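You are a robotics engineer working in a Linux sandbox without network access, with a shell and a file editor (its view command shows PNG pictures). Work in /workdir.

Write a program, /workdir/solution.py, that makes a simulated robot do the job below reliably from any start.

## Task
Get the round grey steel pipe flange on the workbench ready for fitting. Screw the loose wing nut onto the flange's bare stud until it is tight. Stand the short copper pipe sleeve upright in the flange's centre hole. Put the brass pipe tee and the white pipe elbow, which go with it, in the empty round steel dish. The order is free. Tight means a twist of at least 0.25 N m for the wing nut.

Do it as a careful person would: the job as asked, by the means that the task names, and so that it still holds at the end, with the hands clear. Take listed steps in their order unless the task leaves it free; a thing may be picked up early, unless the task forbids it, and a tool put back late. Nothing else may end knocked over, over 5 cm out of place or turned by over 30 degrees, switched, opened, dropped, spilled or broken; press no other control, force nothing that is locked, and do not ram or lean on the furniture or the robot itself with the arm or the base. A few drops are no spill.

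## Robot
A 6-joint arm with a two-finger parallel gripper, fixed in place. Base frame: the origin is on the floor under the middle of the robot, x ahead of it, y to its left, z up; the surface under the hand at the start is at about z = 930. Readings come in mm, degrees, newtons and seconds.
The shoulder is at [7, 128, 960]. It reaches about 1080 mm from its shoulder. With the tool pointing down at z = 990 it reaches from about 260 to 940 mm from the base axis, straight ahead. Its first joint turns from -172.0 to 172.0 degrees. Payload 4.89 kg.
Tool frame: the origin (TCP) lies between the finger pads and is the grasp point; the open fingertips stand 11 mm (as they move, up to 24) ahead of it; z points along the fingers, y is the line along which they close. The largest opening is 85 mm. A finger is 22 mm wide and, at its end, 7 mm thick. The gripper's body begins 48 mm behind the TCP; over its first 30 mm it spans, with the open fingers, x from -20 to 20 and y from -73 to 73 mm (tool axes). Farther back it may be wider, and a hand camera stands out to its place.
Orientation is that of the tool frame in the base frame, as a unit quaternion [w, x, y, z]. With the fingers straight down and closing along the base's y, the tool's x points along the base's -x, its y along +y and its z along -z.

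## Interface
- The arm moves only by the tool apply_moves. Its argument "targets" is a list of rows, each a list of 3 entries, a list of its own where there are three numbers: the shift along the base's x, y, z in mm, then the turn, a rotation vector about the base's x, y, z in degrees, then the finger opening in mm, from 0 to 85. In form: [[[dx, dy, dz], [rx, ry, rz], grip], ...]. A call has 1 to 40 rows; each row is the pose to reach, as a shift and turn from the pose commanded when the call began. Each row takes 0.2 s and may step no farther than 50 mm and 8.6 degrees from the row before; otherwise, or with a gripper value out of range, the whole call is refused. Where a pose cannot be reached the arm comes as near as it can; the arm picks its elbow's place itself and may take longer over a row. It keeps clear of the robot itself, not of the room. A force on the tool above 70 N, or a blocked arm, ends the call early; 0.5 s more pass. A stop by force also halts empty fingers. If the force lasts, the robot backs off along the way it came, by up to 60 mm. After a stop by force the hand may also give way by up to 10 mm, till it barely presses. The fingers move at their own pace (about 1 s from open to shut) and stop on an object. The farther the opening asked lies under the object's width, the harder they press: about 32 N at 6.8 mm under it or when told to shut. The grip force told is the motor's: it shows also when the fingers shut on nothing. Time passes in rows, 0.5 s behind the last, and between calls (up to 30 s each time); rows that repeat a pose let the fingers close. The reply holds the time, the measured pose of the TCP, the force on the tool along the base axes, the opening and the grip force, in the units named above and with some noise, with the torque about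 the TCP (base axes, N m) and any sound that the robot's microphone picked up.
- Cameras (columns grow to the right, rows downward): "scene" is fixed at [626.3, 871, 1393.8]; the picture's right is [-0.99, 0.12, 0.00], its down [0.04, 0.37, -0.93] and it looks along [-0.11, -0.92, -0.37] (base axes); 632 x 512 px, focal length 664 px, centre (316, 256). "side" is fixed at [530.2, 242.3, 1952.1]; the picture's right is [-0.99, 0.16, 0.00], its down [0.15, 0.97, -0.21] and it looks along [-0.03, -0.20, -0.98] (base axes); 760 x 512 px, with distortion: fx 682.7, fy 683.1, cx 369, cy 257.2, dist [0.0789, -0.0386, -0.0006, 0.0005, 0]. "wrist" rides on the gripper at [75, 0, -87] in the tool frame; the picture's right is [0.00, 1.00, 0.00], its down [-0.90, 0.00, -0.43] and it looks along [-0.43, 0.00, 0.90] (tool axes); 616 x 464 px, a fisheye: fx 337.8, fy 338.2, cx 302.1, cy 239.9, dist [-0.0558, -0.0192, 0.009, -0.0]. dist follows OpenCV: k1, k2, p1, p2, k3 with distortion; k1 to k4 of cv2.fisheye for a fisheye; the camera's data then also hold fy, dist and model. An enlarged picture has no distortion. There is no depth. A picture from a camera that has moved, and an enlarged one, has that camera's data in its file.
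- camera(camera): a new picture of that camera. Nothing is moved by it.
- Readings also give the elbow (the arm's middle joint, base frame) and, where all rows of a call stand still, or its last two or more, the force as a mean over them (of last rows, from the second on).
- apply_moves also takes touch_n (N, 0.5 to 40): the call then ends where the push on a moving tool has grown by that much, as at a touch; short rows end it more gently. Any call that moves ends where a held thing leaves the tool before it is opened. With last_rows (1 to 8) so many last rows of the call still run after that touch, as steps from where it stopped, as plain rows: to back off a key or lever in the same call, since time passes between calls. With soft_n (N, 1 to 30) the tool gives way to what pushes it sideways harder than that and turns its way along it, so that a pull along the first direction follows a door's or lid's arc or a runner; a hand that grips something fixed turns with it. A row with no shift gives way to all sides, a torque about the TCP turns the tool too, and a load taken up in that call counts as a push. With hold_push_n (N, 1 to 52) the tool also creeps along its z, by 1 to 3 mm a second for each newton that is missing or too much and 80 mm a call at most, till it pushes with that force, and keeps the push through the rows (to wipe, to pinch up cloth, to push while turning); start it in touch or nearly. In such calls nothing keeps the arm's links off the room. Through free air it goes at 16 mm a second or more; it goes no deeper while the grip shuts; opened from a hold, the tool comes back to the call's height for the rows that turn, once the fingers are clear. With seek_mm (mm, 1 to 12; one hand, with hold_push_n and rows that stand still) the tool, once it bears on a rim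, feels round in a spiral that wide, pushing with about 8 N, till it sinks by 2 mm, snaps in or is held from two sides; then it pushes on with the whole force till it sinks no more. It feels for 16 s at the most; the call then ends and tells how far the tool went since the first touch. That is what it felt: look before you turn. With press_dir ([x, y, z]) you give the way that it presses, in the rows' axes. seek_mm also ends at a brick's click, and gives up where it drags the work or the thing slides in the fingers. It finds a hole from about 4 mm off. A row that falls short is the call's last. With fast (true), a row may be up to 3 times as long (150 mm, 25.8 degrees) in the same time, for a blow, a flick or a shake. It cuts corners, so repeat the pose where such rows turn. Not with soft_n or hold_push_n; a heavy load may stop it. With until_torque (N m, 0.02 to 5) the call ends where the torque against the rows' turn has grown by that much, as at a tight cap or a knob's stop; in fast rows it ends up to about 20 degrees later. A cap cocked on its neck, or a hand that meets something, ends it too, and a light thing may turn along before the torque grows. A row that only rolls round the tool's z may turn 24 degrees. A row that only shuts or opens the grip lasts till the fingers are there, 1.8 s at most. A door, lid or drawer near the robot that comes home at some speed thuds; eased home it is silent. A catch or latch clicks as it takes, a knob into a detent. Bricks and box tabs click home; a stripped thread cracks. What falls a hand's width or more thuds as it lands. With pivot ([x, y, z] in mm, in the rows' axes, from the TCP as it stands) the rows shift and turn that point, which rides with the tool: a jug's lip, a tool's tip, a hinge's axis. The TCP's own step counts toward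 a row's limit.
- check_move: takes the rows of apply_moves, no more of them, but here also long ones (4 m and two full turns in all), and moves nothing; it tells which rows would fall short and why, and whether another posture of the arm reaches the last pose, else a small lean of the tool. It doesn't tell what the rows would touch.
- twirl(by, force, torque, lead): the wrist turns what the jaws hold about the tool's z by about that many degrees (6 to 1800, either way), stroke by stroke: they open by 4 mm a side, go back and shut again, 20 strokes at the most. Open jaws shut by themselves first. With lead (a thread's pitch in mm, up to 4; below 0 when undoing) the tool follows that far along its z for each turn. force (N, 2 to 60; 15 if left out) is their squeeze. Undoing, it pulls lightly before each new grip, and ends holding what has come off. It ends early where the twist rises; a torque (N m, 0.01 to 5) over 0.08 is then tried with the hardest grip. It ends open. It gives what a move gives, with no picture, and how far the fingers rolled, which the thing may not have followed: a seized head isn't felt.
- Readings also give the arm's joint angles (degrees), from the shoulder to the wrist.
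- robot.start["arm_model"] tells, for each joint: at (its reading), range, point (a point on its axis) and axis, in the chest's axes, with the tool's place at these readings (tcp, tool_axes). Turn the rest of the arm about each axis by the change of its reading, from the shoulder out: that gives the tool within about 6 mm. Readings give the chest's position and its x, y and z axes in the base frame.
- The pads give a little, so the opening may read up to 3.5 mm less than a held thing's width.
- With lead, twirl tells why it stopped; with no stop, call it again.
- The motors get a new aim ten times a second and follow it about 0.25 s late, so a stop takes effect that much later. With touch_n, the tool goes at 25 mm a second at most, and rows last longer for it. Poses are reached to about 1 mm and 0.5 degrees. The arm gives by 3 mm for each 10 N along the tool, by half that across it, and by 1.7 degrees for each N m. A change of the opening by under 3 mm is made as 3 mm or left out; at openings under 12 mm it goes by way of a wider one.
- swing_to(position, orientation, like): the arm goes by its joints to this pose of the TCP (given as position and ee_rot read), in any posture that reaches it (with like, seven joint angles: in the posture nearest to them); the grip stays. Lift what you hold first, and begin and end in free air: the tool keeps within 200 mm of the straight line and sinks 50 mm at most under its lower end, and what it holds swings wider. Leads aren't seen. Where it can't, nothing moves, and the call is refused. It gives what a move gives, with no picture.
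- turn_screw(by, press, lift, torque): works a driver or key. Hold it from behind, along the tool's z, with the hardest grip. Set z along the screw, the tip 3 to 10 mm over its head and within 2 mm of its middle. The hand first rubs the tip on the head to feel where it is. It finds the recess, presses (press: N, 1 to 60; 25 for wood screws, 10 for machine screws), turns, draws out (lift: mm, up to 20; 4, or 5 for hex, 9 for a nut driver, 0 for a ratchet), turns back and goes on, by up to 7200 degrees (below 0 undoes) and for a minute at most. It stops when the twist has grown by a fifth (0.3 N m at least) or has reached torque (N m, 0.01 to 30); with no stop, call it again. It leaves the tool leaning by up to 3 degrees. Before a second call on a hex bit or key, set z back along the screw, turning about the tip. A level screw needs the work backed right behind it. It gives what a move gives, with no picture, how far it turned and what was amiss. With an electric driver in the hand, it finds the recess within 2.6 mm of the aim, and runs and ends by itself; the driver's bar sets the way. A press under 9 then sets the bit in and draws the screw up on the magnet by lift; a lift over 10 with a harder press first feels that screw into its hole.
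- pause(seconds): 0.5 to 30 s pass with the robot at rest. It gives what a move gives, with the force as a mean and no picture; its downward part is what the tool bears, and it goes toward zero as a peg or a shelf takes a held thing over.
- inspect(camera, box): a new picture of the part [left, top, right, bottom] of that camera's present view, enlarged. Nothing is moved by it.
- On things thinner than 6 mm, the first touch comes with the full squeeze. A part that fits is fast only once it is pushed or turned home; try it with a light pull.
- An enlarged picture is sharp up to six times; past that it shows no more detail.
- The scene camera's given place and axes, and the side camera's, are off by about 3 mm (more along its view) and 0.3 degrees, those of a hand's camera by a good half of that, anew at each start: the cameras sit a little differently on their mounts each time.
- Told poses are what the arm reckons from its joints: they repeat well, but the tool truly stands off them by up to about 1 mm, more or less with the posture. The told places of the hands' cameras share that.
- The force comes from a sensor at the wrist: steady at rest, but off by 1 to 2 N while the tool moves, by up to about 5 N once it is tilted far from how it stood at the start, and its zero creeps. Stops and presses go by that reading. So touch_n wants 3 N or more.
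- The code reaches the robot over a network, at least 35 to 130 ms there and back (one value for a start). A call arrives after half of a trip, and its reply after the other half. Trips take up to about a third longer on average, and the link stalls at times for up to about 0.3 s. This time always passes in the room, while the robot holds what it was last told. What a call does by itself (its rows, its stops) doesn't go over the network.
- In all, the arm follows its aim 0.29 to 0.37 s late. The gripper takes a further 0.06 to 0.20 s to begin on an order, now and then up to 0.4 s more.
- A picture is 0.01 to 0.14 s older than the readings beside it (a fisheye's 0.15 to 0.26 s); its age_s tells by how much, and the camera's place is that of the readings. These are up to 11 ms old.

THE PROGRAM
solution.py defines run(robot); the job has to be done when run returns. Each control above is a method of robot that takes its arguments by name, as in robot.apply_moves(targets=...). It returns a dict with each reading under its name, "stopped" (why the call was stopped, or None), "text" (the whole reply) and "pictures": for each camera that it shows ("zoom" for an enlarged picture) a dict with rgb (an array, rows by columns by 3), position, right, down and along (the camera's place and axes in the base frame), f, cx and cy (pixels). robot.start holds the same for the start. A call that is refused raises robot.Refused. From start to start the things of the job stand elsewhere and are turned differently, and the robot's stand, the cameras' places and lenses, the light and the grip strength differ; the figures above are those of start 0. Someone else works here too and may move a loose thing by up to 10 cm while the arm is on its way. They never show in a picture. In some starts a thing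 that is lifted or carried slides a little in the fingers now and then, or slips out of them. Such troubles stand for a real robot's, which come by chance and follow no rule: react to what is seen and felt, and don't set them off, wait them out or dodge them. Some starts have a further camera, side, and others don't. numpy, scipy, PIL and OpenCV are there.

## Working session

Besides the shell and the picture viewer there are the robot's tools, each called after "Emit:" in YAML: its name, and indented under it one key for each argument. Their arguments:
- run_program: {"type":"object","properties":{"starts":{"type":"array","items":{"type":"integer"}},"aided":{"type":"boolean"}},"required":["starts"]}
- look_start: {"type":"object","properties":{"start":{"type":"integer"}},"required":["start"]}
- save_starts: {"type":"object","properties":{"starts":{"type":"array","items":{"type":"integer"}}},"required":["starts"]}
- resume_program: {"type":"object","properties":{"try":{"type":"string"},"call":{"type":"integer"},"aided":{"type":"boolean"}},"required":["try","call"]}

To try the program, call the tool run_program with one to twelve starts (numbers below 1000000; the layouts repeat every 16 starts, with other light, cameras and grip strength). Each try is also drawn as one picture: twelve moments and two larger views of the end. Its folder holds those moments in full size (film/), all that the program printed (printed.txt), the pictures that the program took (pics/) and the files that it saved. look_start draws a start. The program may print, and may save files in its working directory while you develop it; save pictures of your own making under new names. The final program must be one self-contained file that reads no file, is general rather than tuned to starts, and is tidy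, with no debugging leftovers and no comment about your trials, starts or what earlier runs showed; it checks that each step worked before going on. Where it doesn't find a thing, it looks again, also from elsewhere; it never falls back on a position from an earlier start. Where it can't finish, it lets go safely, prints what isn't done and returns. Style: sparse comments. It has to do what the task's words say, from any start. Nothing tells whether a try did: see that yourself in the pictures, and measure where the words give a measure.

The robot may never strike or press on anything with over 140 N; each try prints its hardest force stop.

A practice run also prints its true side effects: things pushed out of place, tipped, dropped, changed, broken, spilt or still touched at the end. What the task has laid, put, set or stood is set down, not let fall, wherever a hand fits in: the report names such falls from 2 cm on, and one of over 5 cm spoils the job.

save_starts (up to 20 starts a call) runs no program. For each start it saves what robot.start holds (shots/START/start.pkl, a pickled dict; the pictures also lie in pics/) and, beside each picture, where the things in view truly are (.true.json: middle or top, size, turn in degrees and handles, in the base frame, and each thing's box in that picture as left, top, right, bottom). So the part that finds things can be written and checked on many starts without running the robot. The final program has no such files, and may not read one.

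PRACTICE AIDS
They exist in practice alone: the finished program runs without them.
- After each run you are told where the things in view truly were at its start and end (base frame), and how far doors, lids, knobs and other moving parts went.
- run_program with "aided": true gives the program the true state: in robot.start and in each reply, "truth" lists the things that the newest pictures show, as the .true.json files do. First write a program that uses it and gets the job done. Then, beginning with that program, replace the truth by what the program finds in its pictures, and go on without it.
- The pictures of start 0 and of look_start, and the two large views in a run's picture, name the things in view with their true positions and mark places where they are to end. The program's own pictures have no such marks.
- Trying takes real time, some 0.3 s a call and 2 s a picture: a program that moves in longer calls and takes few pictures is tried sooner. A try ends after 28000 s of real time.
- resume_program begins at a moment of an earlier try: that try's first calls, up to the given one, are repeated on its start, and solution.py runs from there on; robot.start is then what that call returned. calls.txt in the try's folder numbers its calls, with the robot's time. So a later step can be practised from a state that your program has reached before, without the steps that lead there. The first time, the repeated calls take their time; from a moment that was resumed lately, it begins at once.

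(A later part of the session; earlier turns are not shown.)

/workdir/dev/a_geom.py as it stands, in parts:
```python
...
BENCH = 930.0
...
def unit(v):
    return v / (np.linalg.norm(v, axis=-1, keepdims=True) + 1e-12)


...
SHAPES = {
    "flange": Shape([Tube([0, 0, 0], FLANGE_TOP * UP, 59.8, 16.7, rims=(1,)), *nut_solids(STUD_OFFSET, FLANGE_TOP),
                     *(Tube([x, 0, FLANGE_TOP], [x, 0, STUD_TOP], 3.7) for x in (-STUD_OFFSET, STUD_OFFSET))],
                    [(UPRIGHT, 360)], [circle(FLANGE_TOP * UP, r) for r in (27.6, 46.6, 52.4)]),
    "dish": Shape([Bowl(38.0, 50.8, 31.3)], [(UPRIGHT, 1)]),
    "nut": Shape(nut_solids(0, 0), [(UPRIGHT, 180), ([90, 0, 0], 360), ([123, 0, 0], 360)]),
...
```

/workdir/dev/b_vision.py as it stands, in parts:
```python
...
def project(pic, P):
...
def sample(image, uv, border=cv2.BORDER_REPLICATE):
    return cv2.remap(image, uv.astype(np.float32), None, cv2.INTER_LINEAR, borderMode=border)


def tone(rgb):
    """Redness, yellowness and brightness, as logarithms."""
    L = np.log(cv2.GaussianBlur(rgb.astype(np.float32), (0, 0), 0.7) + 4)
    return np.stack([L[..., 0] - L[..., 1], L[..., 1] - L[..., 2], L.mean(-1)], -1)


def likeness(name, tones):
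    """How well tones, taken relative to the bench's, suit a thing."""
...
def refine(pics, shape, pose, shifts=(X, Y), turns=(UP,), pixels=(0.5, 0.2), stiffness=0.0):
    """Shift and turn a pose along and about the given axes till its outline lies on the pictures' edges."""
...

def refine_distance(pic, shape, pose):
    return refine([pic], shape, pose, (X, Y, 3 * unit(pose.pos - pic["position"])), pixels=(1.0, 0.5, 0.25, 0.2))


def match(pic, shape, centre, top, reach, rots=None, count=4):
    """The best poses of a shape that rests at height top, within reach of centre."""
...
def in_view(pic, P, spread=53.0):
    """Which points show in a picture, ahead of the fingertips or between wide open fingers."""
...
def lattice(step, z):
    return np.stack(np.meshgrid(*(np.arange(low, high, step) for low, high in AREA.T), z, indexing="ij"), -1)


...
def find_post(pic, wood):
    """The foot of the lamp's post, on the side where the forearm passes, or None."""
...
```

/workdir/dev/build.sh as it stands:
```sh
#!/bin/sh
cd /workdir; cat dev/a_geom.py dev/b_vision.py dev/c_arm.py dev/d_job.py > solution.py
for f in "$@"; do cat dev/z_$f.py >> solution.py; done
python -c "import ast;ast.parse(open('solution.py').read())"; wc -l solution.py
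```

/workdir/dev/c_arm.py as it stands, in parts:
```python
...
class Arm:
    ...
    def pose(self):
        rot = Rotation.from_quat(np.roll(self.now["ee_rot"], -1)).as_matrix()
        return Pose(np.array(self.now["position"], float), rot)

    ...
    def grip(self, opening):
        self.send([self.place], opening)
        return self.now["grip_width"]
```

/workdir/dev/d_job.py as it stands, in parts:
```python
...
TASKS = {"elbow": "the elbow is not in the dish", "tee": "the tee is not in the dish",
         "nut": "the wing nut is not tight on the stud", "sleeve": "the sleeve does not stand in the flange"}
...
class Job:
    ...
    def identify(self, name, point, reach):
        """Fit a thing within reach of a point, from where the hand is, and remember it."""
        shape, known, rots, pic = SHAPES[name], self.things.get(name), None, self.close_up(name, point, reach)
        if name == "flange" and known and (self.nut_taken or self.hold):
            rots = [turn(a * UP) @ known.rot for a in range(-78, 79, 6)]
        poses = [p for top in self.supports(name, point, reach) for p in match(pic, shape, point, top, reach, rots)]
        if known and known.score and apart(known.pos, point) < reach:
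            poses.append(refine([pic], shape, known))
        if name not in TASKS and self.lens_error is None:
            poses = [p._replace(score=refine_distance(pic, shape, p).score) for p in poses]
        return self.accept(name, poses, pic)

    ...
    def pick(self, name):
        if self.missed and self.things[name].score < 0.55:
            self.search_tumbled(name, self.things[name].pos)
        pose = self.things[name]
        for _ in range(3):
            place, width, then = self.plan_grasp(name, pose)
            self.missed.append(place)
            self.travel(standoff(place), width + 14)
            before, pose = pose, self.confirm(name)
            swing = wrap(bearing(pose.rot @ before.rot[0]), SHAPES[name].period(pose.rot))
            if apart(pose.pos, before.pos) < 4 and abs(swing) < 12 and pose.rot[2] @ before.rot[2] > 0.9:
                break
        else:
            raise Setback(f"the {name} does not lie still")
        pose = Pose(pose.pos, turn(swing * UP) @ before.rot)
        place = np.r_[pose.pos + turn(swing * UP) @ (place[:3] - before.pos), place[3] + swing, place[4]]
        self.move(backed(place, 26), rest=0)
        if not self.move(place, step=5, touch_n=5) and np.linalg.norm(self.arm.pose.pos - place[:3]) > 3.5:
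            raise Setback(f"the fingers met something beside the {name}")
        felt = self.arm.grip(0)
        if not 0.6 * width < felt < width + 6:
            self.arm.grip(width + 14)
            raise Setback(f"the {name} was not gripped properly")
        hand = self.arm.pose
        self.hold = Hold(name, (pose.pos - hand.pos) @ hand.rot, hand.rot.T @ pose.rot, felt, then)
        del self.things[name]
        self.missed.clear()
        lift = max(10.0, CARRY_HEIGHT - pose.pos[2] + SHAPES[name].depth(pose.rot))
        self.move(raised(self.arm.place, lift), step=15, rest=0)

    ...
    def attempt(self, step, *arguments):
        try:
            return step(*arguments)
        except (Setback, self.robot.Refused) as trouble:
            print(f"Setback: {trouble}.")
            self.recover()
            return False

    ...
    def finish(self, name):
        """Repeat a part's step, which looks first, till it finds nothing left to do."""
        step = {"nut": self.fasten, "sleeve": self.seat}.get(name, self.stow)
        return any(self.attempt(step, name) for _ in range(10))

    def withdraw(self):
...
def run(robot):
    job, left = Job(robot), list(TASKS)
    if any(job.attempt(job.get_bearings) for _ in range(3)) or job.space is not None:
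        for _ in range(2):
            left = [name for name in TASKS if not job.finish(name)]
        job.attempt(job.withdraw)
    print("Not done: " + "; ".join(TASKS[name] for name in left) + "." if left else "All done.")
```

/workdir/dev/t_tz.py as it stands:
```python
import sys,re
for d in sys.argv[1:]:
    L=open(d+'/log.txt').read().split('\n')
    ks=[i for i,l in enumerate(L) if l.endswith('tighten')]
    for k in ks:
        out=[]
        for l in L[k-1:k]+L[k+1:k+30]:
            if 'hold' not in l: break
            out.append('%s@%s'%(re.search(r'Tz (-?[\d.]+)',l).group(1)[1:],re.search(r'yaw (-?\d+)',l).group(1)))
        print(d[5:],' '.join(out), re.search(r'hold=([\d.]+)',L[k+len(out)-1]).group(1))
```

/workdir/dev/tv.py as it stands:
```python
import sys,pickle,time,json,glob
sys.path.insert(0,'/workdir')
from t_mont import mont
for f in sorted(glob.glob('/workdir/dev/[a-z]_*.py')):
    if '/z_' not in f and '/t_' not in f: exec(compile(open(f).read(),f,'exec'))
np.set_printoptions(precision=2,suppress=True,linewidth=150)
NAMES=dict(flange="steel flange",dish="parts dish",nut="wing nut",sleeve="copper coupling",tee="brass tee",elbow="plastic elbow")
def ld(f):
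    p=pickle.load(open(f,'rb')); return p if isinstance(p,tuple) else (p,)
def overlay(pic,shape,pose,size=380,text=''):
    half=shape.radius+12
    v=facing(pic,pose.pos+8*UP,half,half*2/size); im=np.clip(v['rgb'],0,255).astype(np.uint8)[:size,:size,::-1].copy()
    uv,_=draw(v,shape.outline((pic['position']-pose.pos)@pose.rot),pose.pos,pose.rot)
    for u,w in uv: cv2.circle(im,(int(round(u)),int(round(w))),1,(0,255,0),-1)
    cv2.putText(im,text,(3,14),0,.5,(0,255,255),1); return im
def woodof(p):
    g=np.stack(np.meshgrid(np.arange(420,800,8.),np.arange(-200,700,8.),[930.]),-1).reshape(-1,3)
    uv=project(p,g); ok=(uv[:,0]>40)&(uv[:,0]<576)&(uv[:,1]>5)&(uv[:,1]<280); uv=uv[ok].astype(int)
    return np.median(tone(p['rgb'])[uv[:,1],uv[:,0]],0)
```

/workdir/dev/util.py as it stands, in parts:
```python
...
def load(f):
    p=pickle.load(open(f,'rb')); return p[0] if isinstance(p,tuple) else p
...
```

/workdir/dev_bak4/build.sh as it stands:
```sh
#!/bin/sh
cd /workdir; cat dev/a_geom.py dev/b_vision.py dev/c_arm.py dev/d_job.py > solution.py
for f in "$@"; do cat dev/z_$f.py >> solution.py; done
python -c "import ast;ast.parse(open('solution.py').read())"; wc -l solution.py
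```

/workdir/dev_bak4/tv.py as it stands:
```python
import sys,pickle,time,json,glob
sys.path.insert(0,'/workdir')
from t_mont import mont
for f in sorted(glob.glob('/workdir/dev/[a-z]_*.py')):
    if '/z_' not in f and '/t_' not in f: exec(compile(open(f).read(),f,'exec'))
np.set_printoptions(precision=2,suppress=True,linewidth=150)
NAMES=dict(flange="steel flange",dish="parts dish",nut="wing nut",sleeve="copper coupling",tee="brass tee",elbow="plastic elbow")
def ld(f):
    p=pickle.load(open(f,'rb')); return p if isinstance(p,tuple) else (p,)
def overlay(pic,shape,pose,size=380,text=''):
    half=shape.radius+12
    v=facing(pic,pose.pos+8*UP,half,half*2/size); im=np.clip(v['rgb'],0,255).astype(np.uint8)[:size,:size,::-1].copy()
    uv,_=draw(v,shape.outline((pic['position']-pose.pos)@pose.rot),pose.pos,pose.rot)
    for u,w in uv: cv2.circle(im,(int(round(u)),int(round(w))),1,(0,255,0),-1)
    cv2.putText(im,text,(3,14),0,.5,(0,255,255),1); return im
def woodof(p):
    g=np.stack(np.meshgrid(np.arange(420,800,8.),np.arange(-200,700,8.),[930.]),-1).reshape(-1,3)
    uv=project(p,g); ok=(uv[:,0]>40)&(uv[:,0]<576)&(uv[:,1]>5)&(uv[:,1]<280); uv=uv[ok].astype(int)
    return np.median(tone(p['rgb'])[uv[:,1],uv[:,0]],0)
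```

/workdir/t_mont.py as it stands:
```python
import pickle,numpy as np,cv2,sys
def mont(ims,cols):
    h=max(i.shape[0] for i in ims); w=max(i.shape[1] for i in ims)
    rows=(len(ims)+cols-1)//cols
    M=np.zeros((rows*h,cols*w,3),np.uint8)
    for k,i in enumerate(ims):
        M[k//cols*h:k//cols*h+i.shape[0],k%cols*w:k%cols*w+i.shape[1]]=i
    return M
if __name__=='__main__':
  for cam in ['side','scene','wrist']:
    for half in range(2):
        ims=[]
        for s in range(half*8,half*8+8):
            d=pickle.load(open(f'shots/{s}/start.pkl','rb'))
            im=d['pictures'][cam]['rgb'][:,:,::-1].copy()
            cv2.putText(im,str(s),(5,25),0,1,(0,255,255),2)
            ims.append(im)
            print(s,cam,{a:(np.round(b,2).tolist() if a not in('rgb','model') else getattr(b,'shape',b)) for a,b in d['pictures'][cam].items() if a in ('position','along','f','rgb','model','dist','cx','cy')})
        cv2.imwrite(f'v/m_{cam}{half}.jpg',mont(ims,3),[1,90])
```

```bash
cd /workdir && python - <<'E'
p='dev/d_job.py'; s=open(p).read()
for a,b in [("""        felt = self.arm.grip(0)
""","""        self.arm.grip(width + 1)
        felt = self.arm.grip(0)
"""),
('''till it finds nothing left to do."""
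        step = {"nut": self.fasten, "sleeve": self.seat}.get(name, self.stow)
        return any(self.attempt(step, name) for _ in range(10))
''','''till it finds nothing left to do or keeps failing."""
        step, outcomes = {"nut": self.fasten, "sleeve": self.seat}.get(name, self.stow), []
        while len(outcomes) < 8 and True not in outcomes and outcomes[-3:] != [False] * 3:
            outcomes.append(self.attempt(step, name))
        return True in outcomes
'''),
("""        for _ in range(2):
            left = [name for name in TASKS if not job.finish(name)]
""","""        for _ in range(6):
            before, left = left, [name for name in TASKS if not job.finish(name)]
            if not before and not left:
                break
""")]:
    assert s.count(a)==1,a; s=s.replace(a,b)
open(p,'w').write(s)
E
sed -i 's/re.search(r.hold=(\[\\d.\]+).,L\[k+len(out)-1\]).group(1))/"")/' dev/t_tz.py
dev/build.sh debug
```

```text
1245 solution.py
```

Emit:
run_program:
  starts: [108,109,110,111,112,113,114,115]
  aided: true

```text
start 108: the program ran to its end; ended at 494 s after 237 calls; force stops 0; side effects: none; picture: runs/029_start108/film.png
truly, at the start (base frame, mm): steel flange middle [641.0, 166.0, 950.0], turned -77.0 degrees; copper coupling middle [576.0, 15.0, 940.0], turned -66.0 degrees; plastic elbow middle [482.0, -18.0, 940.0], turned -13.0 degrees; parts dish middle [853.0, 108.0, 946.0], turned 179.0 degrees; brass tee middle [588.0, 544.0, 938.0], turned 99.0 degrees; wing nut middle [540.0, 250.0, 940.0], turned 180.0 degrees; wing nut middle [649.0, 131.0, 955.0], turned -77.0 degrees; drafting lamp post middle [387.0, -220.0, 1198.0], turned to 0.0 degrees (shut -60.0, open 60.0); water pump pliers middle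 [699.0, -51.0, 938.0], turned -120.0 degrees; drafting lamp switch middle [375.0, -172.0, 960.0], turned to -0.0 degrees (shut 0.0, open 50.0); bulb tester switch middle [789.0, 280.0, 958.0], turned to -0.0 degrees (shut 0.0, open 50.0)
truly, at the end (base frame, mm): steel flange middle [642.0, 166.0, 950.0], turned -78.0 degrees; copper coupling middle [642.0, 166.0, 940.0], turned -150.0 degrees; plastic elbow middle [854.0, 126.0, 944.0], turned -46.0 degrees; parts dish middle [853.0, 107.0, 946.0], turned 179.0 degrees; brass tee middle [846.0, 88.0, 946.0], turned -123.0 degrees; wing nut middle [649.0, 130.0, 955.0], turned -78.0 degrees; wing nut middle [634.0, 201.0, 956.0], turned -72.0 degrees; water pump pliers middle [699.0, -51.0, 938.0], turned -120.0 degrees; bulb tester switch middle [789.0, 280.0, 958.0], turned to -0.0 degrees (shut 0.0, open 50.0); bulb tester middle [860.0, 280.0, 986.0], turned -90.0 degrees; bulb tester plug middle [1001.0, 200.0, 1168.0], turned -90.0 degrees; light bulb middle [960.0, 80.0, 989.0], turned 180.0 degrees; lid middle [900.0, -160.0, 1064.0], turned -100.0 degrees; bulb tester cord middle [970.0, 206.0, 1012.0]; drafting lamp post middle [387.0, -220.0, 1198.0], turned to 0.0 degrees (shut -60.0, open 60.0); bulb stand middle [960.0, 80.0, 952.0], turned 180.0 degrees
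truly, parts that move: drafting lamp post turns from -60 (shut) to 60 (open) degrees: 0 at the start, 0 to 0 on the way, 0 at the end; drafting lamp switch turns from 0 (shut) to 50 (open) degrees: -0 at the start, -0 to -0 on the way, -0 at the end; bulb tester switch turns from 0 (shut) to 50 (open) degrees: -0 at the start, -0 to -0 on the way, -0 at the end; right wood screw slides from 0 (shut) to 20 (open) mm: 0 at the start, 0 to 0 on the way, 0 at the end; middle wood screw slides from 0 (shut) to 20 (open) mm: 0 at the start, 0 to 0 on the way, 0 at the end; left wood screw slides from 0 (shut) to 20 (open) mm: 0 at the start, 0 to 0 on the way, 0 at the end; cordless screwdriver bit turns from 0 (shut) to 360 (open) degrees: -0 at the start, -0 to -0 on the way, -0 at the end; cordless screwdriver trigger slides from 0 (shut) to 4 (open) mm: -0 at the start, -0 to -0 on the way, -0 at the end
Setback: the tee slipped out.
Setback: the tee has moved.
All done.

start 109: the program ran to its end; ended at 473 s after 247 calls; force stops 0; side effects: none; picture: runs/029_start109/film.png
truly, at the start (base frame, mm): steel flange middle [661.0, 152.0, 950.0], turned -75.0 degrees; copper coupling middle [503.0, 37.0, 940.0], turned -83.0 degrees; plastic elbow middle [561.0, -23.0, 940.0], turned -55.0 degrees; parts dish middle [860.0, -30.0, 946.0], turned 180.0 degrees; brass tee middle [442.0, 107.0, 938.0], turned 100.0 degrees; wing nut middle [540.0, 200.0, 940.0], turned 180.0 degrees; drafting lamp post middle [387.0, -270.0, 1198.0], turned to 0.0 degrees (shut -60.0, open 60.0); wing nut middle [671.0, 117.0, 955.0], turned -75.0 degrees; water pump pliers middle [699.0, -101.0, 938.0], turned -120.0 degrees; drafting lamp switch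 middle [375.0, -222.0, 960.0], turned to -0.0 degrees (shut 0.0, open 50.0)
truly, at the end (base frame, mm): steel flange middle [661.0, 152.0, 950.0], turned -75.0 degrees; copper coupling middle [661.0, 152.0, 940.0], turned -173.0 degrees; plastic elbow middle [861.0, -12.0, 945.0], turned -44.0 degrees; parts dish middle [861.0, -31.0, 946.0], turned -180.0 degrees; brass tee middle [867.0, -48.0, 943.0], turned -54.0 degrees; bulb tester plug middle [1001.0, 150.0, 1168.0], turned -90.0 degrees; wing nut middle [670.0, 117.0, 955.0], turned -75.0 degrees; bulb tester switch middle [788.0, 230.0, 958.0], turned to -0.0 degrees (shut 0.0, open 50.0); bulb tester cord middle [969.0, 156.0, 1012.0]; bulb tester middle [860.0, 230.0, 986.0], turned -90.0 degrees; light bulb middle [960.0, 30.0, 989.0], turned 180.0 degrees; wing nut middle [652.0, 186.0, 955.0], turned -75.0 degrees; bulb stand middle [960.0, 30.0, 952.0], turned 180.0 degrees; water pump pliers middle [699.0, -101.0, 938.0], turned -120.0 degrees; lid middle [900.0, -210.0, 1064.0], turned -100.0 degrees; lid middle [1000.0, -180.0, 1064.0], turned -100.0 degrees
truly, parts that move: drafting lamp post turns from -60 (shut) to 60 (open) degrees: 0 at the start, 0 to 0 on the way, 0 at the end; drafting lamp switch turns from 0 (shut) to 50 (open) degrees: -0 at the start, -0 to -0 on the way, -0 at the end; bulb tester switch turns from 0 (shut) to 50 (open) degrees: -0 at the start, -0 to -0 on the way, -0 at the end; right wood screw slides from 0 (shut) to 20 (open) mm: 0 at the start, 0 to 0 on the way, 0 at the end; middle wood screw slides from 0 (shut) to 20 (open) mm: 0 at the start, 0 to 0 on the way, 0 at the end; left wood screw slides from 0 (shut) to 20 (open) mm: 0 at the start, 0 to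 0 on the way, 0 at the end; right nail slides from 0 (shut) to 26 (open) mm: 0 at the start, 0 to 0 on the way, 0 at the end; middle nail slides from 0 (shut) to 26 (open) mm: 0 at the start, 0 to 0 on the way, 0 at the end
Setback: the tee met something above the dish.
Setback: the tee has moved.
All done.

start 110: the program ran to its end; ended at 497 s after 253 calls; force stops 0; side effects: none; picture: runs/029_start110/film.png
truly, at the start (base frame, mm): steel flange middle [641.0, 186.0, 950.0], turned 102.0 degrees; copper coupling middle [734.0, 269.0, 940.0], turned -42.0 degrees; plastic elbow middle [457.0, 60.0, 940.0], turned -10.0 degrees; parts dish middle [860.0, 20.0, 946.0], turned 180.0 degrees; brass tee middle [381.0, 346.0, 938.0], turned -146.0 degrees; wing nut middle [540.0, 250.0, 940.0], turned 180.0 degrees; wing nut middle [634.0, 221.0, 955.0], turned 102.0 degrees; drafting lamp post middle [387.0, -220.0, 1198.0], turned to 0.0 degrees (shut -60.0, open 60.0); water pump pliers middle [699.0, -51.0, 938.0], turned -120.0 degrees; drafting lamp switch middle [375.0, -172.0, 960.0], turned to -0.0 degrees (shut 0.0, open 50.0)
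truly, at the end (base frame, mm): steel flange middle [641.0, 186.0, 950.0], turned 102.0 degrees; copper coupling middle [642.0, 187.0, 940.0], turned -111.0 degrees; plastic elbow middle [860.0, 39.0, 944.0], turned -45.0 degrees; parts dish middle [860.0, 20.0, 946.0], turned 180.0 degrees; brass tee middle [854.0, 4.0, 942.0], turned 53.0 degrees; wing nut middle [634.0, 222.0, 955.0], turned 102.0 degrees; wing nut middle [649.0, 151.0, 955.0], turned 86.0 degrees; bulb tester switch middle [789.0, 280.0, 958.0], turned to -0.0 degrees (shut 0.0, open 50.0); bulb tester middle [860.0, 280.0, 986.0], turned -90.0 degrees; cross-head screwdriver middle [680.0, 460.0, 942.0], turned -85.0 degrees; bulb tester cord middle [970.0, 206.0, 1012.0]; water pump pliers middle [699.0, -51.0, 938.0], turned -120.0 degrees; light bulb middle [960.0, 80.0, 989.0], turned 180.0 degrees
truly, parts that move: drafting lamp post turns from -60 (shut) to 60 (open) degrees: 0 at the start, 0 to 0 on the way, 0 at the end; drafting lamp switch turns from 0 (shut) to 50 (open) degrees: -0 at the start, -0 to -0 on the way, -0 at the end; bulb tester switch turns from 0 (shut) to 50 (open) degrees: -0 at the start, -0 to -0 on the way, -0 at the end; right wood screw slides from 0 (shut) to 20 (open) mm: 0 at the start, 0 to 0 on the way, 0 at the end; middle wood screw slides from 0 (shut) to 20 (open) mm: 0 at the start, 0 to 0 on the way, 0 at the end; left wood screw slides from 0 (shut) to 20 (open) mm: 0 at the start, 0 to 0 on the way, 0 at the end; right nail slides from 0 (shut) to 26 (open) mm: 0 at the start, 0 to 0 on the way, 0 at the end; cordless screwdriver bit turns from 0 (shut) to 360 (open) degrees: -0 at the start, -0 to -0 on the way, -0 at the end
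Setback: the tee slipped out.
Setback: the tee slipped out.
All done.

start 111: the program ran to its end; ended at 513 s after 259 calls; force stops 0; side effects: none; picture: runs/029_start111/film.png
truly, at the start (base frame, mm): steel flange middle [607.0, 157.0, 950.0], turned 169.0 degrees; copper coupling middle [399.0, -62.0, 940.0], turned 32.0 degrees; plastic elbow middle [471.0, -65.0, 940.0], turned 76.0 degrees; parts dish middle [810.0, -30.0, 946.0], turned 180.0 degrees; brass tee middle [449.0, 535.0, 938.0], turned 143.0 degrees; wing nut middle [572.0, 164.0, 955.0], turned 169.0 degrees; wing nut middle [490.0, 200.0, 940.0], turned 180.0 degrees; bulb tester switch middle [738.0, 230.0, 958.0], turned to -0.0 degrees (shut 0.0, open 50.0); water pump pliers middle [649.0, -101.0, 938.0], turned -120.0 degrees; bulb tester middle [810.0, 230.0, 986.0], turned -90.0 degrees; cross-head screwdriver middle [630.0, 410.0, 942.0], turned -85.0 degrees; drafting lamp post middle [337.0, -270.0, 1198.0], turned to 0.0 degrees (shut -60.0, open 60.0)
truly, at the end (base frame, mm): steel flange middle [608.0, 158.0, 950.0], turned 167.0 degrees; copper coupling middle [608.0, 159.0, 940.0], turned 6.0 degrees; plastic elbow middle [471.0, -65.0, 940.0], turned 76.0 degrees; parts dish middle [810.0, -30.0, 946.0], turned 180.0 degrees; brass tee middle [449.0, 535.0, 938.0], turned 143.0 degrees; wing nut middle [643.0, 150.0, 955.0], turned 167.0 degrees; wing nut middle [573.0, 166.0, 955.0], turned 167.0 degrees; bulb tester switch middle [738.0, 230.0, 958.0], turned to -0.0 degrees (shut 0.0, open 50.0); bulb tester middle [810.0, 230.0, 986.0], turned -90.0 degrees; water pump pliers middle [649.0, -101.0, 938.0], turned -120.0 degrees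; bulb tester plug middle [951.0, 150.0, 1168.0], turned -90.0 degrees; bulb tester cord middle [919.0, 156.0, 1012.0]; light bulb middle [910.0, 30.0, 989.0], turned 180.0 degrees; bulb stand middle [910.0, 30.0, 952.0], turned 180.0 degrees; bench light switch middle [940.0, 350.0, 1234.0], turned to -0.0 degrees (shut 0.0, open 50.0); lid middle [850.0, -210.0, 1064.0], turned -100.0 degrees
truly, parts that move: bulb tester switch turns from 0 (shut) to 50 (open) degrees: -0 at the start, -0 to -0 on the way, -0 at the end; drafting lamp post turns from -60 (shut) to 60 (open) degrees: 0 at the start, 0 to 0 on the way, 0 at the end; drafting lamp switch turns from 0 (shut) to 50 (open) degrees: -0 at the start, -0 to -0 on the way, -0 at the end; right wood screw slides from 0 (shut) to 20 (open) mm: 0 at the start, 0 to 0 on the way, 0 at the end; middle wood screw slides from 0 (shut) to 20 (open) mm: 0 at the start, 0 to 0 on the way, 0 at the end; left wood screw slides from 0 (shut) to 20 (open) mm: 0 at the start, 0 to 0 on the way, 0 at the end; right nail slides from 0 (shut) to 26 (open) mm: 0 at the start, 0 to 0 on the way, 0 at the end; cordless screwdriver bit turns from 0 (shut) to 360 (open) degrees: -0 at the start, -0 to -0 on the way, -0 at the end
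Setback: there is no safe way there.
Setback: there is no safe way there.
Setback: there is no safe way there.
Setback: there is no safe way there.
Setback: there is no safe way there.
Setback: there is no safe way there.
Setback: there is no safe way there.
Setback: there is no safe way there.
Setback: there is no safe way there.
Setback: there is no safe way there.
Setback: there is no safe way there.
Setback: there is no safe way there.
Setback: there is no safe way there.
Setback: there is no safe way there.
Setback: there is no safe way there.
Setback: there is no safe way there.
Setback: there is no safe way there.
Setback: there is no safe way there.
Setback: there is no safe way there.
Setback: there is no safe way there.
Setback: there is no safe way there.
Setback: there is no safe way there.
Setback: there is no safe way there.
Setback: there is no safe way there.
Setback: there is no safe way there.
Setback: there is no safe way there.
Setback: there is no safe way there.
Setback: there is no safe way there.
Setback: there is no safe way there.
Setback: there is no safe way there.
Setback: there is no safe way there.
Setback: there is no safe way there.
Setback: there is no safe way there.
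Setback: there is no safe way there.
Setback: there is no safe way there.
Setback: there is no safe way there.
Not done: the elbow is not in the dish; the tee is not in the dish.

start 112: the program ran to its end; ended at 442 s after 240 calls; force stops 0; side effects: none; picture: runs/029_start112/film.png
truly, at the start (base frame, mm): steel flange middle [643.0, 205.0, 950.0], turned -91.0 degrees; copper coupling middle [511.0, 234.0, 940.0], turned 148.0 degrees; plastic elbow middle [440.0, -59.0, 940.0], turned -107.0 degrees; parts dish middle [820.0, -78.0, 946.0], turned 161.0 degrees; brass tee middle [531.0, 159.0, 938.0], turned 163.0 degrees; drafting lamp post middle [337.0, -270.0, 1198.0], turned to 0.0 degrees (shut -60.0, open 60.0); water pump pliers middle [649.0, -101.0, 938.0], turned -120.0 degrees; lid middle [850.0, -210.0, 1064.0], turned -100.0 degrees; drafting lamp switch middle [325.0, -222.0, 960.0], turned to -0.0 degrees (shut 0.0, open 50.0); glass jar middle [850.0, -210.0, 999.0], turned -100.0 degrees; wing nut middle [642.0, 169.0, 955.0], turned -91.0 degrees; drafting lamp cord middle [685.0, -407.0, 955.0]; joint compound pail bail middle [525.0, -543.0, 1177.0], turned to -0.0 degrees (shut 0.0, open 248.0); wing nut middle [490.0, 200.0, 940.0], turned 180.0 degrees; lid middle [950.0, -180.0, 1064.0], turned -100.0 degrees
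truly, at the end (base frame, mm): steel flange middle [643.0, 205.0, 950.0], turned -92.0 degrees; copper coupling middle [644.0, 203.0, 940.0], turned -128.0 degrees; plastic elbow middle [830.0, -94.0, 944.0], turned 172.0 degrees; parts dish middle [821.0, -79.0, 946.0], turned 160.0 degrees; brass tee middle [815.0, -65.0, 942.0], turned 155.0 degrees; wing nut middle [644.0, 241.0, 956.0], turned -84.0 degrees; wing nut middle [642.0, 169.0, 955.0], turned -92.0 degrees; bulb tester switch middle [738.0, 230.0, 958.0], turned to -0.0 degrees (shut 0.0, open 50.0); bulb tester middle [810.0, 230.0, 986.0], turned -90.0 degrees; cross-head screwdriver middle [630.0, 410.0, 942.0], turned -85.0 degrees; bulb tester plug middle [951.0, 150.0, 1168.0], turned -90.0 degrees; bulb tester cord middle [919.0, 156.0, 1012.0]; cordless screwdriver bit middle [891.0, 490.0, 964.0], turned to -0.0 degrees (shut 0.0, open 360.0); right wood screw middle [720.0, 610.0, 975.0], slid to 0.0 (shut 0.0, open 20.0); light bulb middle [910.0, 30.0, 989.0], turned 180.0 degrees; cordless screwdriver trigger middle [940.0, 490.0, 992.0], slid to -0.0 (shut 0.0, open 4.0)
truly, parts that move: drafting lamp post turns from -60 (shut) to 60 (open) degrees: 0 at the start, 0 to 0 on the way, 0 at the end; drafting lamp switch turns from 0 (shut) to 50 (open) degrees: -0 at the start, -0 to -0 on the way, -0 at the end; joint compound pail bail turns from 0 (shut) to 248 (open) degrees: -0 at the start, -0 to -0 on the way, -0 at the end; bulb tester switch turns from 0 (shut) to 50 (open) degrees: -0 at the start, -0 to -0 on the way, -0 at the end; right wood screw slides from 0 (shut) to 20 (open) mm: 0 at the start, 0 to 0 on the way, 0 at the end; middle wood screw slides from 0 (shut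) to 20 (open) mm: 0 at the start, 0 to 0 on the way, 0 at the end; left wood screw slides from 0 (shut) to 20 (open) mm: 0 at the start, 0 to 0 on the way, 0 at the end; right nail slides from 0 (shut) to 26 (open) mm: 0 at the start, 0 to 0 on the way, 0 at the end
All done.

start 113: the program ran to its end; ended at 406 s after 216 calls; force stops 0; side effects: none; picture: runs/029_start113/film.png
truly, at the start (base frame, mm): steel flange middle [691.0, 163.0, 950.0], turned -162.0 degrees; copper coupling middle [433.0, 180.0, 940.0], turned 23.0 degrees; plastic elbow middle [388.0, 79.0, 940.0], turned -144.0 degrees; parts dish middle [860.0, 20.0, 946.0], turned -180.0 degrees; brass tee middle [404.0, 413.0, 938.0], turned -160.0 degrees; wing nut middle [540.0, 250.0, 940.0], turned -180.0 degrees
truly, at the end (base frame, mm): steel flange middle [691.0, 163.0, 950.0], turned -162.0 degrees; copper coupling middle [690.0, 163.0, 940.0], turned 25.0 degrees; plastic elbow middle [858.0, 2.0, 944.0], turned 131.0 degrees; parts dish middle [860.0, 21.0, 946.0], turned 179.0 degrees; brass tee middle [856.0, 37.0, 942.0], turned 126.0 degrees; wing nut middle [725.0, 175.0, 955.0], turned -162.0 degrees; light bulb middle [960.0, 80.0, 989.0], turned 180.0 degrees; wing nut middle [656.0, 152.0, 955.0], turned -162.0 degrees; bulb tester cord middle [969.0, 206.0, 1012.0]; bulb tester switch middle [788.0, 280.0, 958.0], turned to -0.0 degrees (shut 0.0, open 50.0); bulb tester middle [860.0, 280.0, 986.0], turned -90.0 degrees; water pump pliers middle [699.0, -51.0, 938.0], turned -120.0 degrees; bulb stand middle [960.0, 80.0, 952.0], turned -180.0 degrees; lid middle [900.0, -160.0, 1064.0], turned -100.0 degrees; lid middle [1000.0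, -130.0, 1064.0], turned -100.0 degrees; glass jar middle [900.0, -160.0, 999.0], turned -100.0 degrees
truly, parts that move: drafting lamp post turns from -60 (shut) to 60 (open) degrees: 0 at the start, 0 to 0 on the way, 0 at the end; drafting lamp switch turns from 0 (shut) to 50 (open) degrees: -0 at the start, -0 to -0 on the way, -0 at the end; bulb tester switch turns from 0 (shut) to 50 (open) degrees: -0 at the start, -0 to -0 on the way, -0 at the end; right wood screw slides from 0 (shut) to 20 (open) mm: 0 at the start, 0 to 0 on the way, 0 at the end; middle wood screw slides from 0 (shut) to 20 (open) mm: 0 at the start, 0 to 0 on the way, 0 at the end; left wood screw slides from 0 (shut) to 20 (open) mm: 0 at the start, 0 to 0 on the way, 0 at the end; right nail slides from 0 (shut) to 26 (open) mm: 0 at the start, 0 to 0 on the way, 0 at the end; cordless screwdriver bit turns from 0 (shut) to 360 (open) degrees: -0 at the start, -0 to -0 on the way, -0 at the end
All done.

start 114: the program ran to its end; ended at 447 s after 230 calls; force stops 0; side effects: none; picture: runs/029_start114/film.png
truly, at the start (base frame, mm): steel flange middle [770.0, 130.0, 950.0], turned -90.0 degrees; copper coupling middle [499.0, -49.0, 940.0], turned 149.0 degrees; plastic elbow middle [615.0, 63.0, 940.0], turned 154.0 degrees; parts dish middle [910.0, -30.0, 946.0], turned 180.0 degrees; brass tee middle [458.0, 344.0, 938.0], turned 46.0 degrees; wing nut middle [590.0, 200.0, 940.0], turned 180.0 degrees; drafting lamp post middle [437.0, -270.0, 1198.0], turned to 0.0 degrees (shut -60.0, open 60.0)
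truly, at the end (base frame, mm): steel flange middle [770.0, 130.0, 950.0], turned -92.0 degrees; copper coupling middle [770.0, 128.0, 940.0], turned -131.0 degrees; plastic elbow middle [909.0, -44.0, 944.0], turned 136.0 degrees; parts dish middle [910.0, -30.0, 946.0], turned 180.0 degrees; brass tee middle [910.0, -10.0, 942.0], turned 0.0 degrees; wing nut middle [769.0, 94.0, 955.0], turned -92.0 degrees; wing nut middle [771.0, 166.0, 955.0], turned -112.0 degrees; bulb tester plug middle [1051.0, 150.0, 1168.0], turned -90.0 degrees; bulb tester switch middle [838.0, 230.0, 958.0], turned to -0.0 degrees (shut 0.0, open 50.0); bulb tester middle [910.0, 230.0, 986.0], turned -90.0 degrees; bulb tester cord middle [1019.0, 156.0, 1012.0]; light bulb middle [1010.0, 30.0, 989.0], turned 180.0 degrees; water pump pliers middle [749.0, -101.0, 938.0], turned -120.0 degrees; bulb stand middle [1010.0, 30.0, 952.0], turned 180.0 degrees; lid middle [950.0, -210.0, 1064.0], turned -100.0 degrees; glass jar middle [950.0, -210.0, 999.0], turned -100.0 degrees
truly, parts that move: drafting lamp post turns from -60 (shut) to 60 (open) degrees: 0 at the start, 0 to 0 on the way, 0 at the end; drafting lamp switch turns from 0 (shut) to 50 (open) degrees: -0 at the start, -0 to -0 on the way, -0 at the end; bulb tester switch turns from 0 (shut) to 50 (open) degrees: -0 at the start, -0 to -0 on the way, -0 at the end; right wood screw slides from 0 (shut) to 20 (open) mm: 0 at the start, 0 to 0 on the way, 0 at the end; left wood screw slides from 0 (shut) to 20 (open) mm: 0 at the start, 0 to 0 on the way, 0 at the end; middle wood screw slides from 0 (shut) to 20 (open) mm: 0 at the start, 0 to 0 on the way, 0 at the end; cordless screwdriver bit turns from 0 (shut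) to 360 (open) degrees: -0 at the start, -0 to -0 on the way, -0 at the end; middle nail slides from 0 (shut) to 26 (open) mm: 0 at the start, 0 to 0 on the way, 0 at the end
All done.

start 115: the program ran to its end; ended at 434 s after 219 calls; force stops 0; side effects: none; picture: runs/029_start115/film.png
truly, at the start (base frame, mm): steel flange middle [637.0, 249.0, 950.0], turned -120.0 degrees; copper coupling middle [527.0, 345.0, 940.0], turned -98.0 degrees; plastic elbow middle [421.0, 103.0, 940.0], turned 105.0 degrees; parts dish middle [810.0, 20.0, 946.0], turned 180.0 degrees; brass tee middle [435.0, 496.0, 938.0], turned 70.0 degrees; wing nut middle [490.0, 250.0, 940.0], turned 180.0 degrees
truly, at the end (base frame, mm): steel flange middle [636.0, 249.0, 950.0], turned -120.0 degrees; copper coupling middle [636.0, 248.0, 940.0], turned -23.0 degrees; plastic elbow middle [806.0, 1.0, 945.0], turned 129.0 degrees; parts dish middle [809.0, 21.0, 946.0], turned 179.0 degrees; brass tee middle [805.0, 37.0, 942.0], turned 120.0 degrees; wing nut middle [654.0, 280.0, 955.0], turned -120.0 degrees; wing nut middle [618.0, 218.0, 955.0], turned -120.0 degrees; bulb tester switch middle [739.0, 280.0, 958.0], turned to -0.0 degrees (shut 0.0, open 50.0); bulb tester middle [810.0, 280.0, 986.0], turned -90.0 degrees; bulb tester plug middle [951.0, 200.0, 1168.0], turned -90.0 degrees; cross-head screwdriver middle [630.0, 460.0, 942.0], turned -85.0 degrees; bulb tester cord middle [920.0, 206.0, 1012.0]; light bulb middle [910.0, 80.0, 989.0], turned 180.0 degrees; water pump pliers middle [649.0, -51.0, 938.0], turned -120.0 degrees; bulb stand middle [910.0, 80.0, 952.0], turned 180.0 degrees; cordless screwdriver bit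 middle [891.0, 540.0, 964.0], turned to -0.0 degrees (shut 0.0, open 360.0)
truly, parts that move: drafting lamp post turns from -60 (shut) to 60 (open) degrees: 0 at the start, 0 to 0 on the way, 0 at the end; drafting lamp switch turns from 0 (shut) to 50 (open) degrees: -0 at the start, -0 to -0 on the way, -0 at the end; bulb tester switch turns from 0 (shut) to 50 (open) degrees: -0 at the start, -0 to -0 on the way, -0 at the end; right wood screw slides from 0 (shut) to 20 (open) mm: 0 at the start, 0 to 0 on the way, 0 at the end; middle wood screw slides from 0 (shut) to 20 (open) mm: 0 at the start, 0 to 0 on the way, 0 at the end; left wood screw slides from 0 (shut) to 20 (open) mm: 0 at the start, 0 to 0 on the way, 0 at the end; cordless screwdriver bit turns from 0 (shut) to 360 (open) degrees: -0 at the start, -0 to -0 on the way, -0 at the end; cordless screwdriver trigger slides from 0 (shut) to 4 (open) mm: -0 at the start, -0 to -0 on the way, -0 at the end
All done.
```

```bash
cd /workdir; head -22 runs/029_start111/log.txt | cut -c1-150; echo; grep -v " no \[" runs/029_start109/log.txt | cut -c1-170 | sed -n '/stow tee/,/slip_nut/p' | head -24; grep -h "lens" runs/02[3479]*/log.txt | sed 's/.*post//' | tr '\n' ' '
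```

```text
#2 t2 survey
  id p003 flange OK [607.4 157.  930. ] yaw 169 up 1.00 s 0.72 c 0.90 err [0.4 0. ] tilt 0
  id p004 dish OK [599.  146.6 930. ] yaw 4 up 1.00 s 0.50 c 0.91 err [-211.   176.6] tilt 0
  id p005 nut OK [490.8 200.  930. ] yaw 0 up 1.00 s 0.64 c 0.49 err [0.8 0. ] tilt 0
  id p006 sleeve OK [400.  -60.8 940.5] yaw 2 up 1.00 s 0.75 c 0.80 err [1.  1.2] tilt 0
  id p007 tee OK [453.7 541.  937.9] yaw 142 up 1.00 s 0.75 c 0.64 err [4.7 6. ] tilt 0
  id p008 elbow OK [471.8 -64.3 940.1] yaw 166 up 1.00 s 0.64 c 0.86 err [0.8 0.7] tilt 0
  id p018 flange OK [608.1 157.1 930. ] yaw 169 up 1.00 s 0.74 c 0.92 err [1.1 0.1] tilt 0
  lens [ 0.8 -0.3 -1.5] post [658.6 -30.4 960. ]
#36 t50 stow elbow
  id p022 dish no [601.4 154.3 930. ] yaw 2 up 1.00 s 0.24 c 1.00
  id p024 dish no [601.5 154.2 930. ] yaw -1 up 1.00 s 0.24 c 1.00
  id p025 dish no [780.5 216.7 930. ] yaw 1 up 1.00 s 0.08 c 0.62
  id p026 dish no [792.2  78.2 930. ] yaw -1 up 1.00 s 0.09 c 0.22
  id p028 dish no [598.8 147.1 930. ] yaw -0 up 1.00 s 0.26 c 0.88
  id p029 dish no [456.4 -78.7 930. ] yaw 0 up 1.00 s 0.11 c 0.18
  id p030 dish no [ 623.2 -310.2  930. ] yaw -0 up 1.00 s 0.13 c 0.03
  id p032 dish no [599.8 149.5 930. ] yaw 3 up 1.00 s 0.25 c 1.00
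  id p033 dish no [786.6 201.6 930. ] yaw 2 up 1.00 s 0.12 c 0.72
  id p034 dish no [868.3 207.9 930. ] yaw -1 up 1.00 s 0.10 c 0.93
  id p036 dish no [597.9 155.4 930. ] yaw -0 up 1.00 s 0.27 c 0.91
  id p037 dish no [776.  257.3 930. ] yaw -0 up 1.00 s 0.12 c 0.77

#62 t97 stow tee
  id p031 dish OK [859.8 -29.6 930. ] yaw 0 up 1.00 s 0.72 c 0.99 err [-0.2  0.4] tilt 0
  id p032 tee OK [447.5 108.2 937.9] yaw 100 up 1.00 s 0.77 c 0.92 err [5.5 1.2] tilt 0
#66 t103 pick tee
  grasp (array([441.9, 107.2, 955.1, -79.8,   0. ]), 27.2, 0) 0.1s
  id p033 tee OK [447.8 108.1 937.9] yaw 100 up 1.00 s 0.78 c 0.93 err [5.8 1.1] tilt 0
  dish place [870.5 -48.2 957.5 120.    0. ] [ 10.6 -18.6] 0.9s
  id p034 dish OK [860.2 -29.8 930. ] yaw 2 up 1.00 s 0.70 c 0.80 err [0.2 0.2] tilt 0
   #78 t132 touc=4 [871.4 -48.5 986.7] F [-0.3  0.4  1.1] Tz 0.00 w 26.8 R 4: touch yaw 120 
  !! stow the tee met something above the dish
#79 t133 park
   #82 t141 touc=4 [580.7  58.5 955.6] F [-0.1  0.6  0.3] Tz 0.01 w 26.8 R 6: touch yaw 120 
#82 t141 let_go
#85 t146 stow tee
  id p035 dish OK [859.9 -29.7 930. ] yaw 1 up 1.00 s 0.76 c 0.99 err [-0.1  0.3] tilt 0
  id p036 tee OK [580.2  47.8 937.9] yaw -60 up 1.00 s 0.79 c 0.99 err [-4.8 -2.2] tilt 0
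#89 t155 pick tee
  grasp (array([585.2,  50.6, 955.1, -60.3,   0. ]), 27.2, 0) 0.1s
  !! pick the tee has moved
  !! stow the tee has moved
#92 t162 stow tee
  id p038 dish OK [859.7 -29.7 930. ] yaw 3 up 1.00 s 0.76 c 1.00 err [-0.3  0.3] tilt 0
  id p041 tee OK [538.9 115.7 937.9] yaw -70 up 1.00 s 0.79 c 0.88 err [-6.1 -1.3] tilt 0
  id p042 tee OK [539.2 115.  937.9] yaw -71 up 1.00 s 0.79 c 0.97 err [-5.8 -2. ] tilt 0
 [ 420.2 -163.2  960. ]  [ 365.2 -201.7  960. ]  [ 333.8 -216.3  960. ]  [ 357.1 -203.   960. ]  [ 284.4 -220.3  960. ]  [ 372.  -153.7  960. ]  [ 326.7 -202.6  960. ]  [ 381.2 -199.8  960. ]  [ 383.6 -221.7  960. ]  [ 376. -153.  960.]  [ 331.9 -251.9  960. ]  [ 369.2 -245.6  960. ]  [ 359.4 -201.4  960. ]  [ 357.6 -201.1  960. ]  [ 316.9 -206.7  960. ]  [ 366.2 -198.2  960. ]  [ 372.5 -154.3  960. ]  [ 361.9 -198.6  960. ]  [ 365.5 -197.6  960. ]  [ 419.4 -150.8  960. ]  [ 366.  -197.3  960. ]  [ 335.6 -216.2  960. ]  [ 362.9 -199.8  960. ]  [658.6 -30.4 960. ]  [ 302.  -228.1  960. ]  [ 355.4 -203.3  960. ]  [ 375.8 -212.3  960. ]  [ 322.3 -205.4  960. ] 
```

```bash
cd /workdir && cat > dev/t_post2.py <<'E'
exec(open('dev/tv.py').read())
ims=[]
for d in sys.argv[1:]:
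    pic,_,_=ld(d+'/p001.pkl'); wood=ld(d+'/p002.pkl')[2]
    P = lattice(2.0, BENCH + 30)[:, :, 0]
    im=sample(pic['rgb'],project(pic,P))
    tones = cv2.GaussianBlur(sample(tone(pic["rgb"]), project(pic, P)), (0, 0), 1.5) - wood
    mask = (likeness("post", tones) > 0.5) & in_view(pic, P, 60.0) & (P[..., 1] < pic["position"][1])
    m=ndimage.binary_opening(ndimage.binary_closing(mask, iterations=3), iterations=6)
    lab,_=ndimage.label(m); print(d,np.bincount(lab[lab>0],minlength=1)[1:])
    im=im.copy(); im[mask&~m]=(0,0,255); im[m^ndimage.binary_erosion(m)]=(0,255,0)
    ims.append(np.vstack([cv2.resize(pic['rgb'],(400,300)),cv2.resize(im[:300,:300],(400,400))])[:,:,::-1])
cv2.imwrite('v/a.png',np.hstack(ims))
E
python dev/t_post2.py runs/029_start111 runs/023_start15 runs/029_start112
```

```text
runs/029_start111 [469 156 491]
runs/023_start15 [482 169 396]
runs/029_start112 [1269 1132]
```

View /workdir/v/a.png

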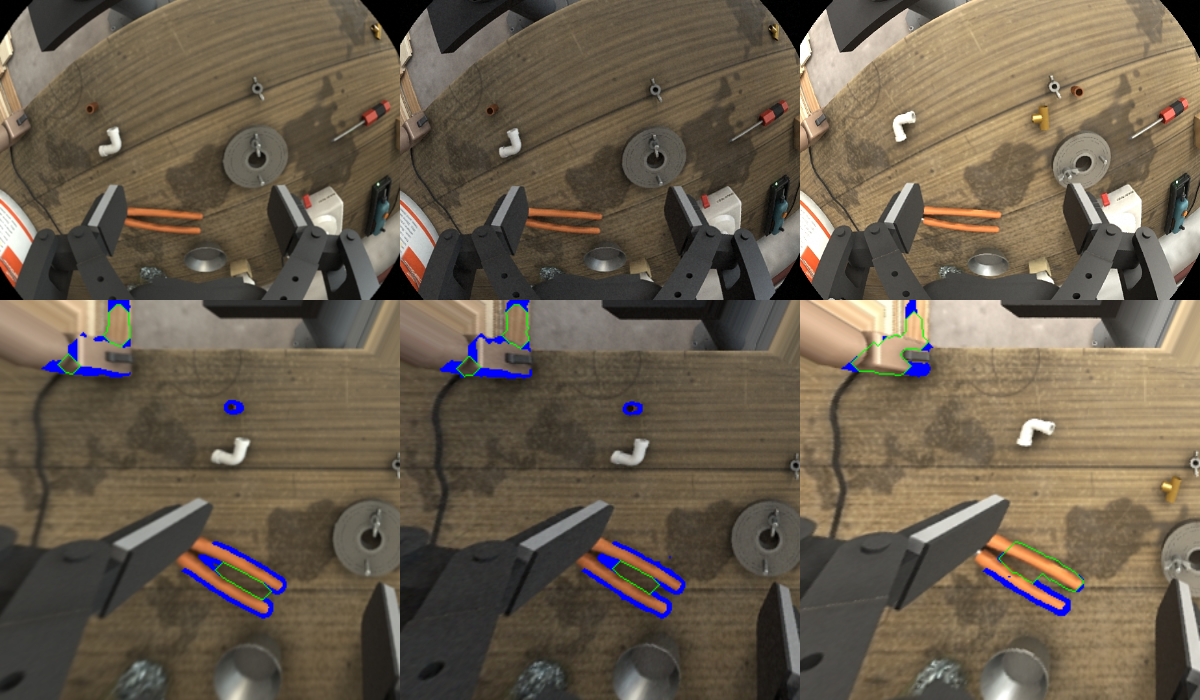

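```bash
cd /workdir && python - <<'E'
def sub(f, pairs):
    p='dev/'+f; s=open(p).read()
    for a,b in pairs:
        assert s.count(a)==1,(f,a,s.count(a))
        s=s.replace(a,b)
    open(p,'w').write(s)
sub('b_vision.py',[
("""    mask = (likeness("post", tones) > 0.5) & in_view(pic, P, 60.0) & (P[..., 1] < pic["position"][1])
""","""    mask = (likeness("post", tones) > 0.5) & in_view(pic, P, 60.0) & (P[..., 1] < pic["position"][1] - 200)
    mask &= ~ndimage.binary_dilation(tones[..., 0] > 0.35, iterations=5)
"""),
("""def refine_distance(pic, shape, pose):
    return refine([pic], shape, pose, (X, Y, 3 * unit(pose.pos - pic["position"])), pixels=(1.0, 0.5, 0.25, 0.2))
""","""def refine_distance(pic, shape, pose, stiffness=0.0):
    shifts = X, Y, 3 * unit(pose.pos - pic["position"])
    return refine([pic], shape, pose, shifts, pixels=(1.0, 0.5, 0.25, 0.2), stiffness=stiffness)
"""),
])
E
cat > dev/t_post3.py <<'E'
exec(open('dev/tv.py').read())
import os,re
post={}
for k in range(56):
    for f in glob.glob(f'shots/{k}/**/*.true.json',recursive=True):
        t=json.load(open(f)); t=t if isinstance(t,list) else t.get('things',t)
        for o in t:
            if o['name']=='drafting lamp post': post.setdefault(k%16,o['pivot'][:2])
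post.setdefault(15,[325,-270])
out=[]
for d in sorted(glob.glob('runs/0[12]*')):
    if not os.path.exists(d+'/p020.pkl') or d<'runs/017': continue
    pic,_,_=ld(d+'/p001.pkl'); wood=ld(d+'/p002.pkl')[2]; k=int(d.split('start')[1])
    p=find_post(pic,wood); out.append((k%16,k,tuple(post[k%16]),None if p is None else tuple(int(v) for v in p[:2]-post[k%16])))
for l in range(16): print(l,post[l],[o[3] for o in out if o[0]==l])
pic,things,wood=ld('runs/029_start111/p004.pkl')
for p in match(pic,SHAPES['dish'],np.array([599,146.6,930]),BENCH,20):
    for st in (0,0.001):
        q=refine_distance(pic,SHAPES['dish'],p,st); print(round(p.score,2),st,q.pos,round(q.score,2))
E
python dev/t_post3.py
```

```text
0 [325.0, -270.0] [(-32, 46), (-32, 46), (-33, 46), (-23, 41)]
1 [375.0, -220.0] [(7, 0), (8, 2), (-19, 16)]
2 [425.0, -270.0] [(-55, 58), (-49, 57)]
3 [325.0, -220.0] [(1, 17), (6, -31), (-2, 14)]
4 [425.0, -220.0] [(-22, 22), (-43, 20), (-65, 18)]
5 [375.0, -220.0] [(9, 0), (9, 0), (11, 3), (10, 1), (11, 3), (-5, -25), (-17, 18)]
6 [375.0, -220.0] [(-14, 19), (-14, 19), (-12, 19), (-12, 19), (-14, 19), (8, -1), (-58, 13)]
7 [375.0, -220.0] [(-8, 23), (-8, 21)]
8 [375.0, -170.0] [(-2, 16), (1, 16), (-2, 15)]
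9 [375.0, -220.0] [(-20, 20), (-13, 21)]
10 [375.0, -220.0] [(-8, 22), (-9, 22)]
11 [425.0, -170.0] [(-4, 6), (-5, 19)]
12 [375.0, -220.0] [(-9, 18), (-9, 22)]
13 [375.0, -270.0] [(-41, 53), (-39, 53)]
14 [375.0, -220.0] [(-17, 16), (-12, 20)]
15 [325, -270] [(-40, 49), (-41, 51)]
0.24 0 [577.42 147.21 962.29] 0.5
0.24 0.001 [600.35 147.53 927.16] 0.27
```

```bash
cd /workdir && python - <<'E'
p='dev/d_job.py'; s=open(p).read()
a="refine_distance(pic, shape, p).score"; assert s.count(a)==1
open(p,'w').write(s.replace(a,"refine_distance(pic, shape, p, 0.001).score"))
E
dev/build.sh debug
```

```text
1247 solution.py
```

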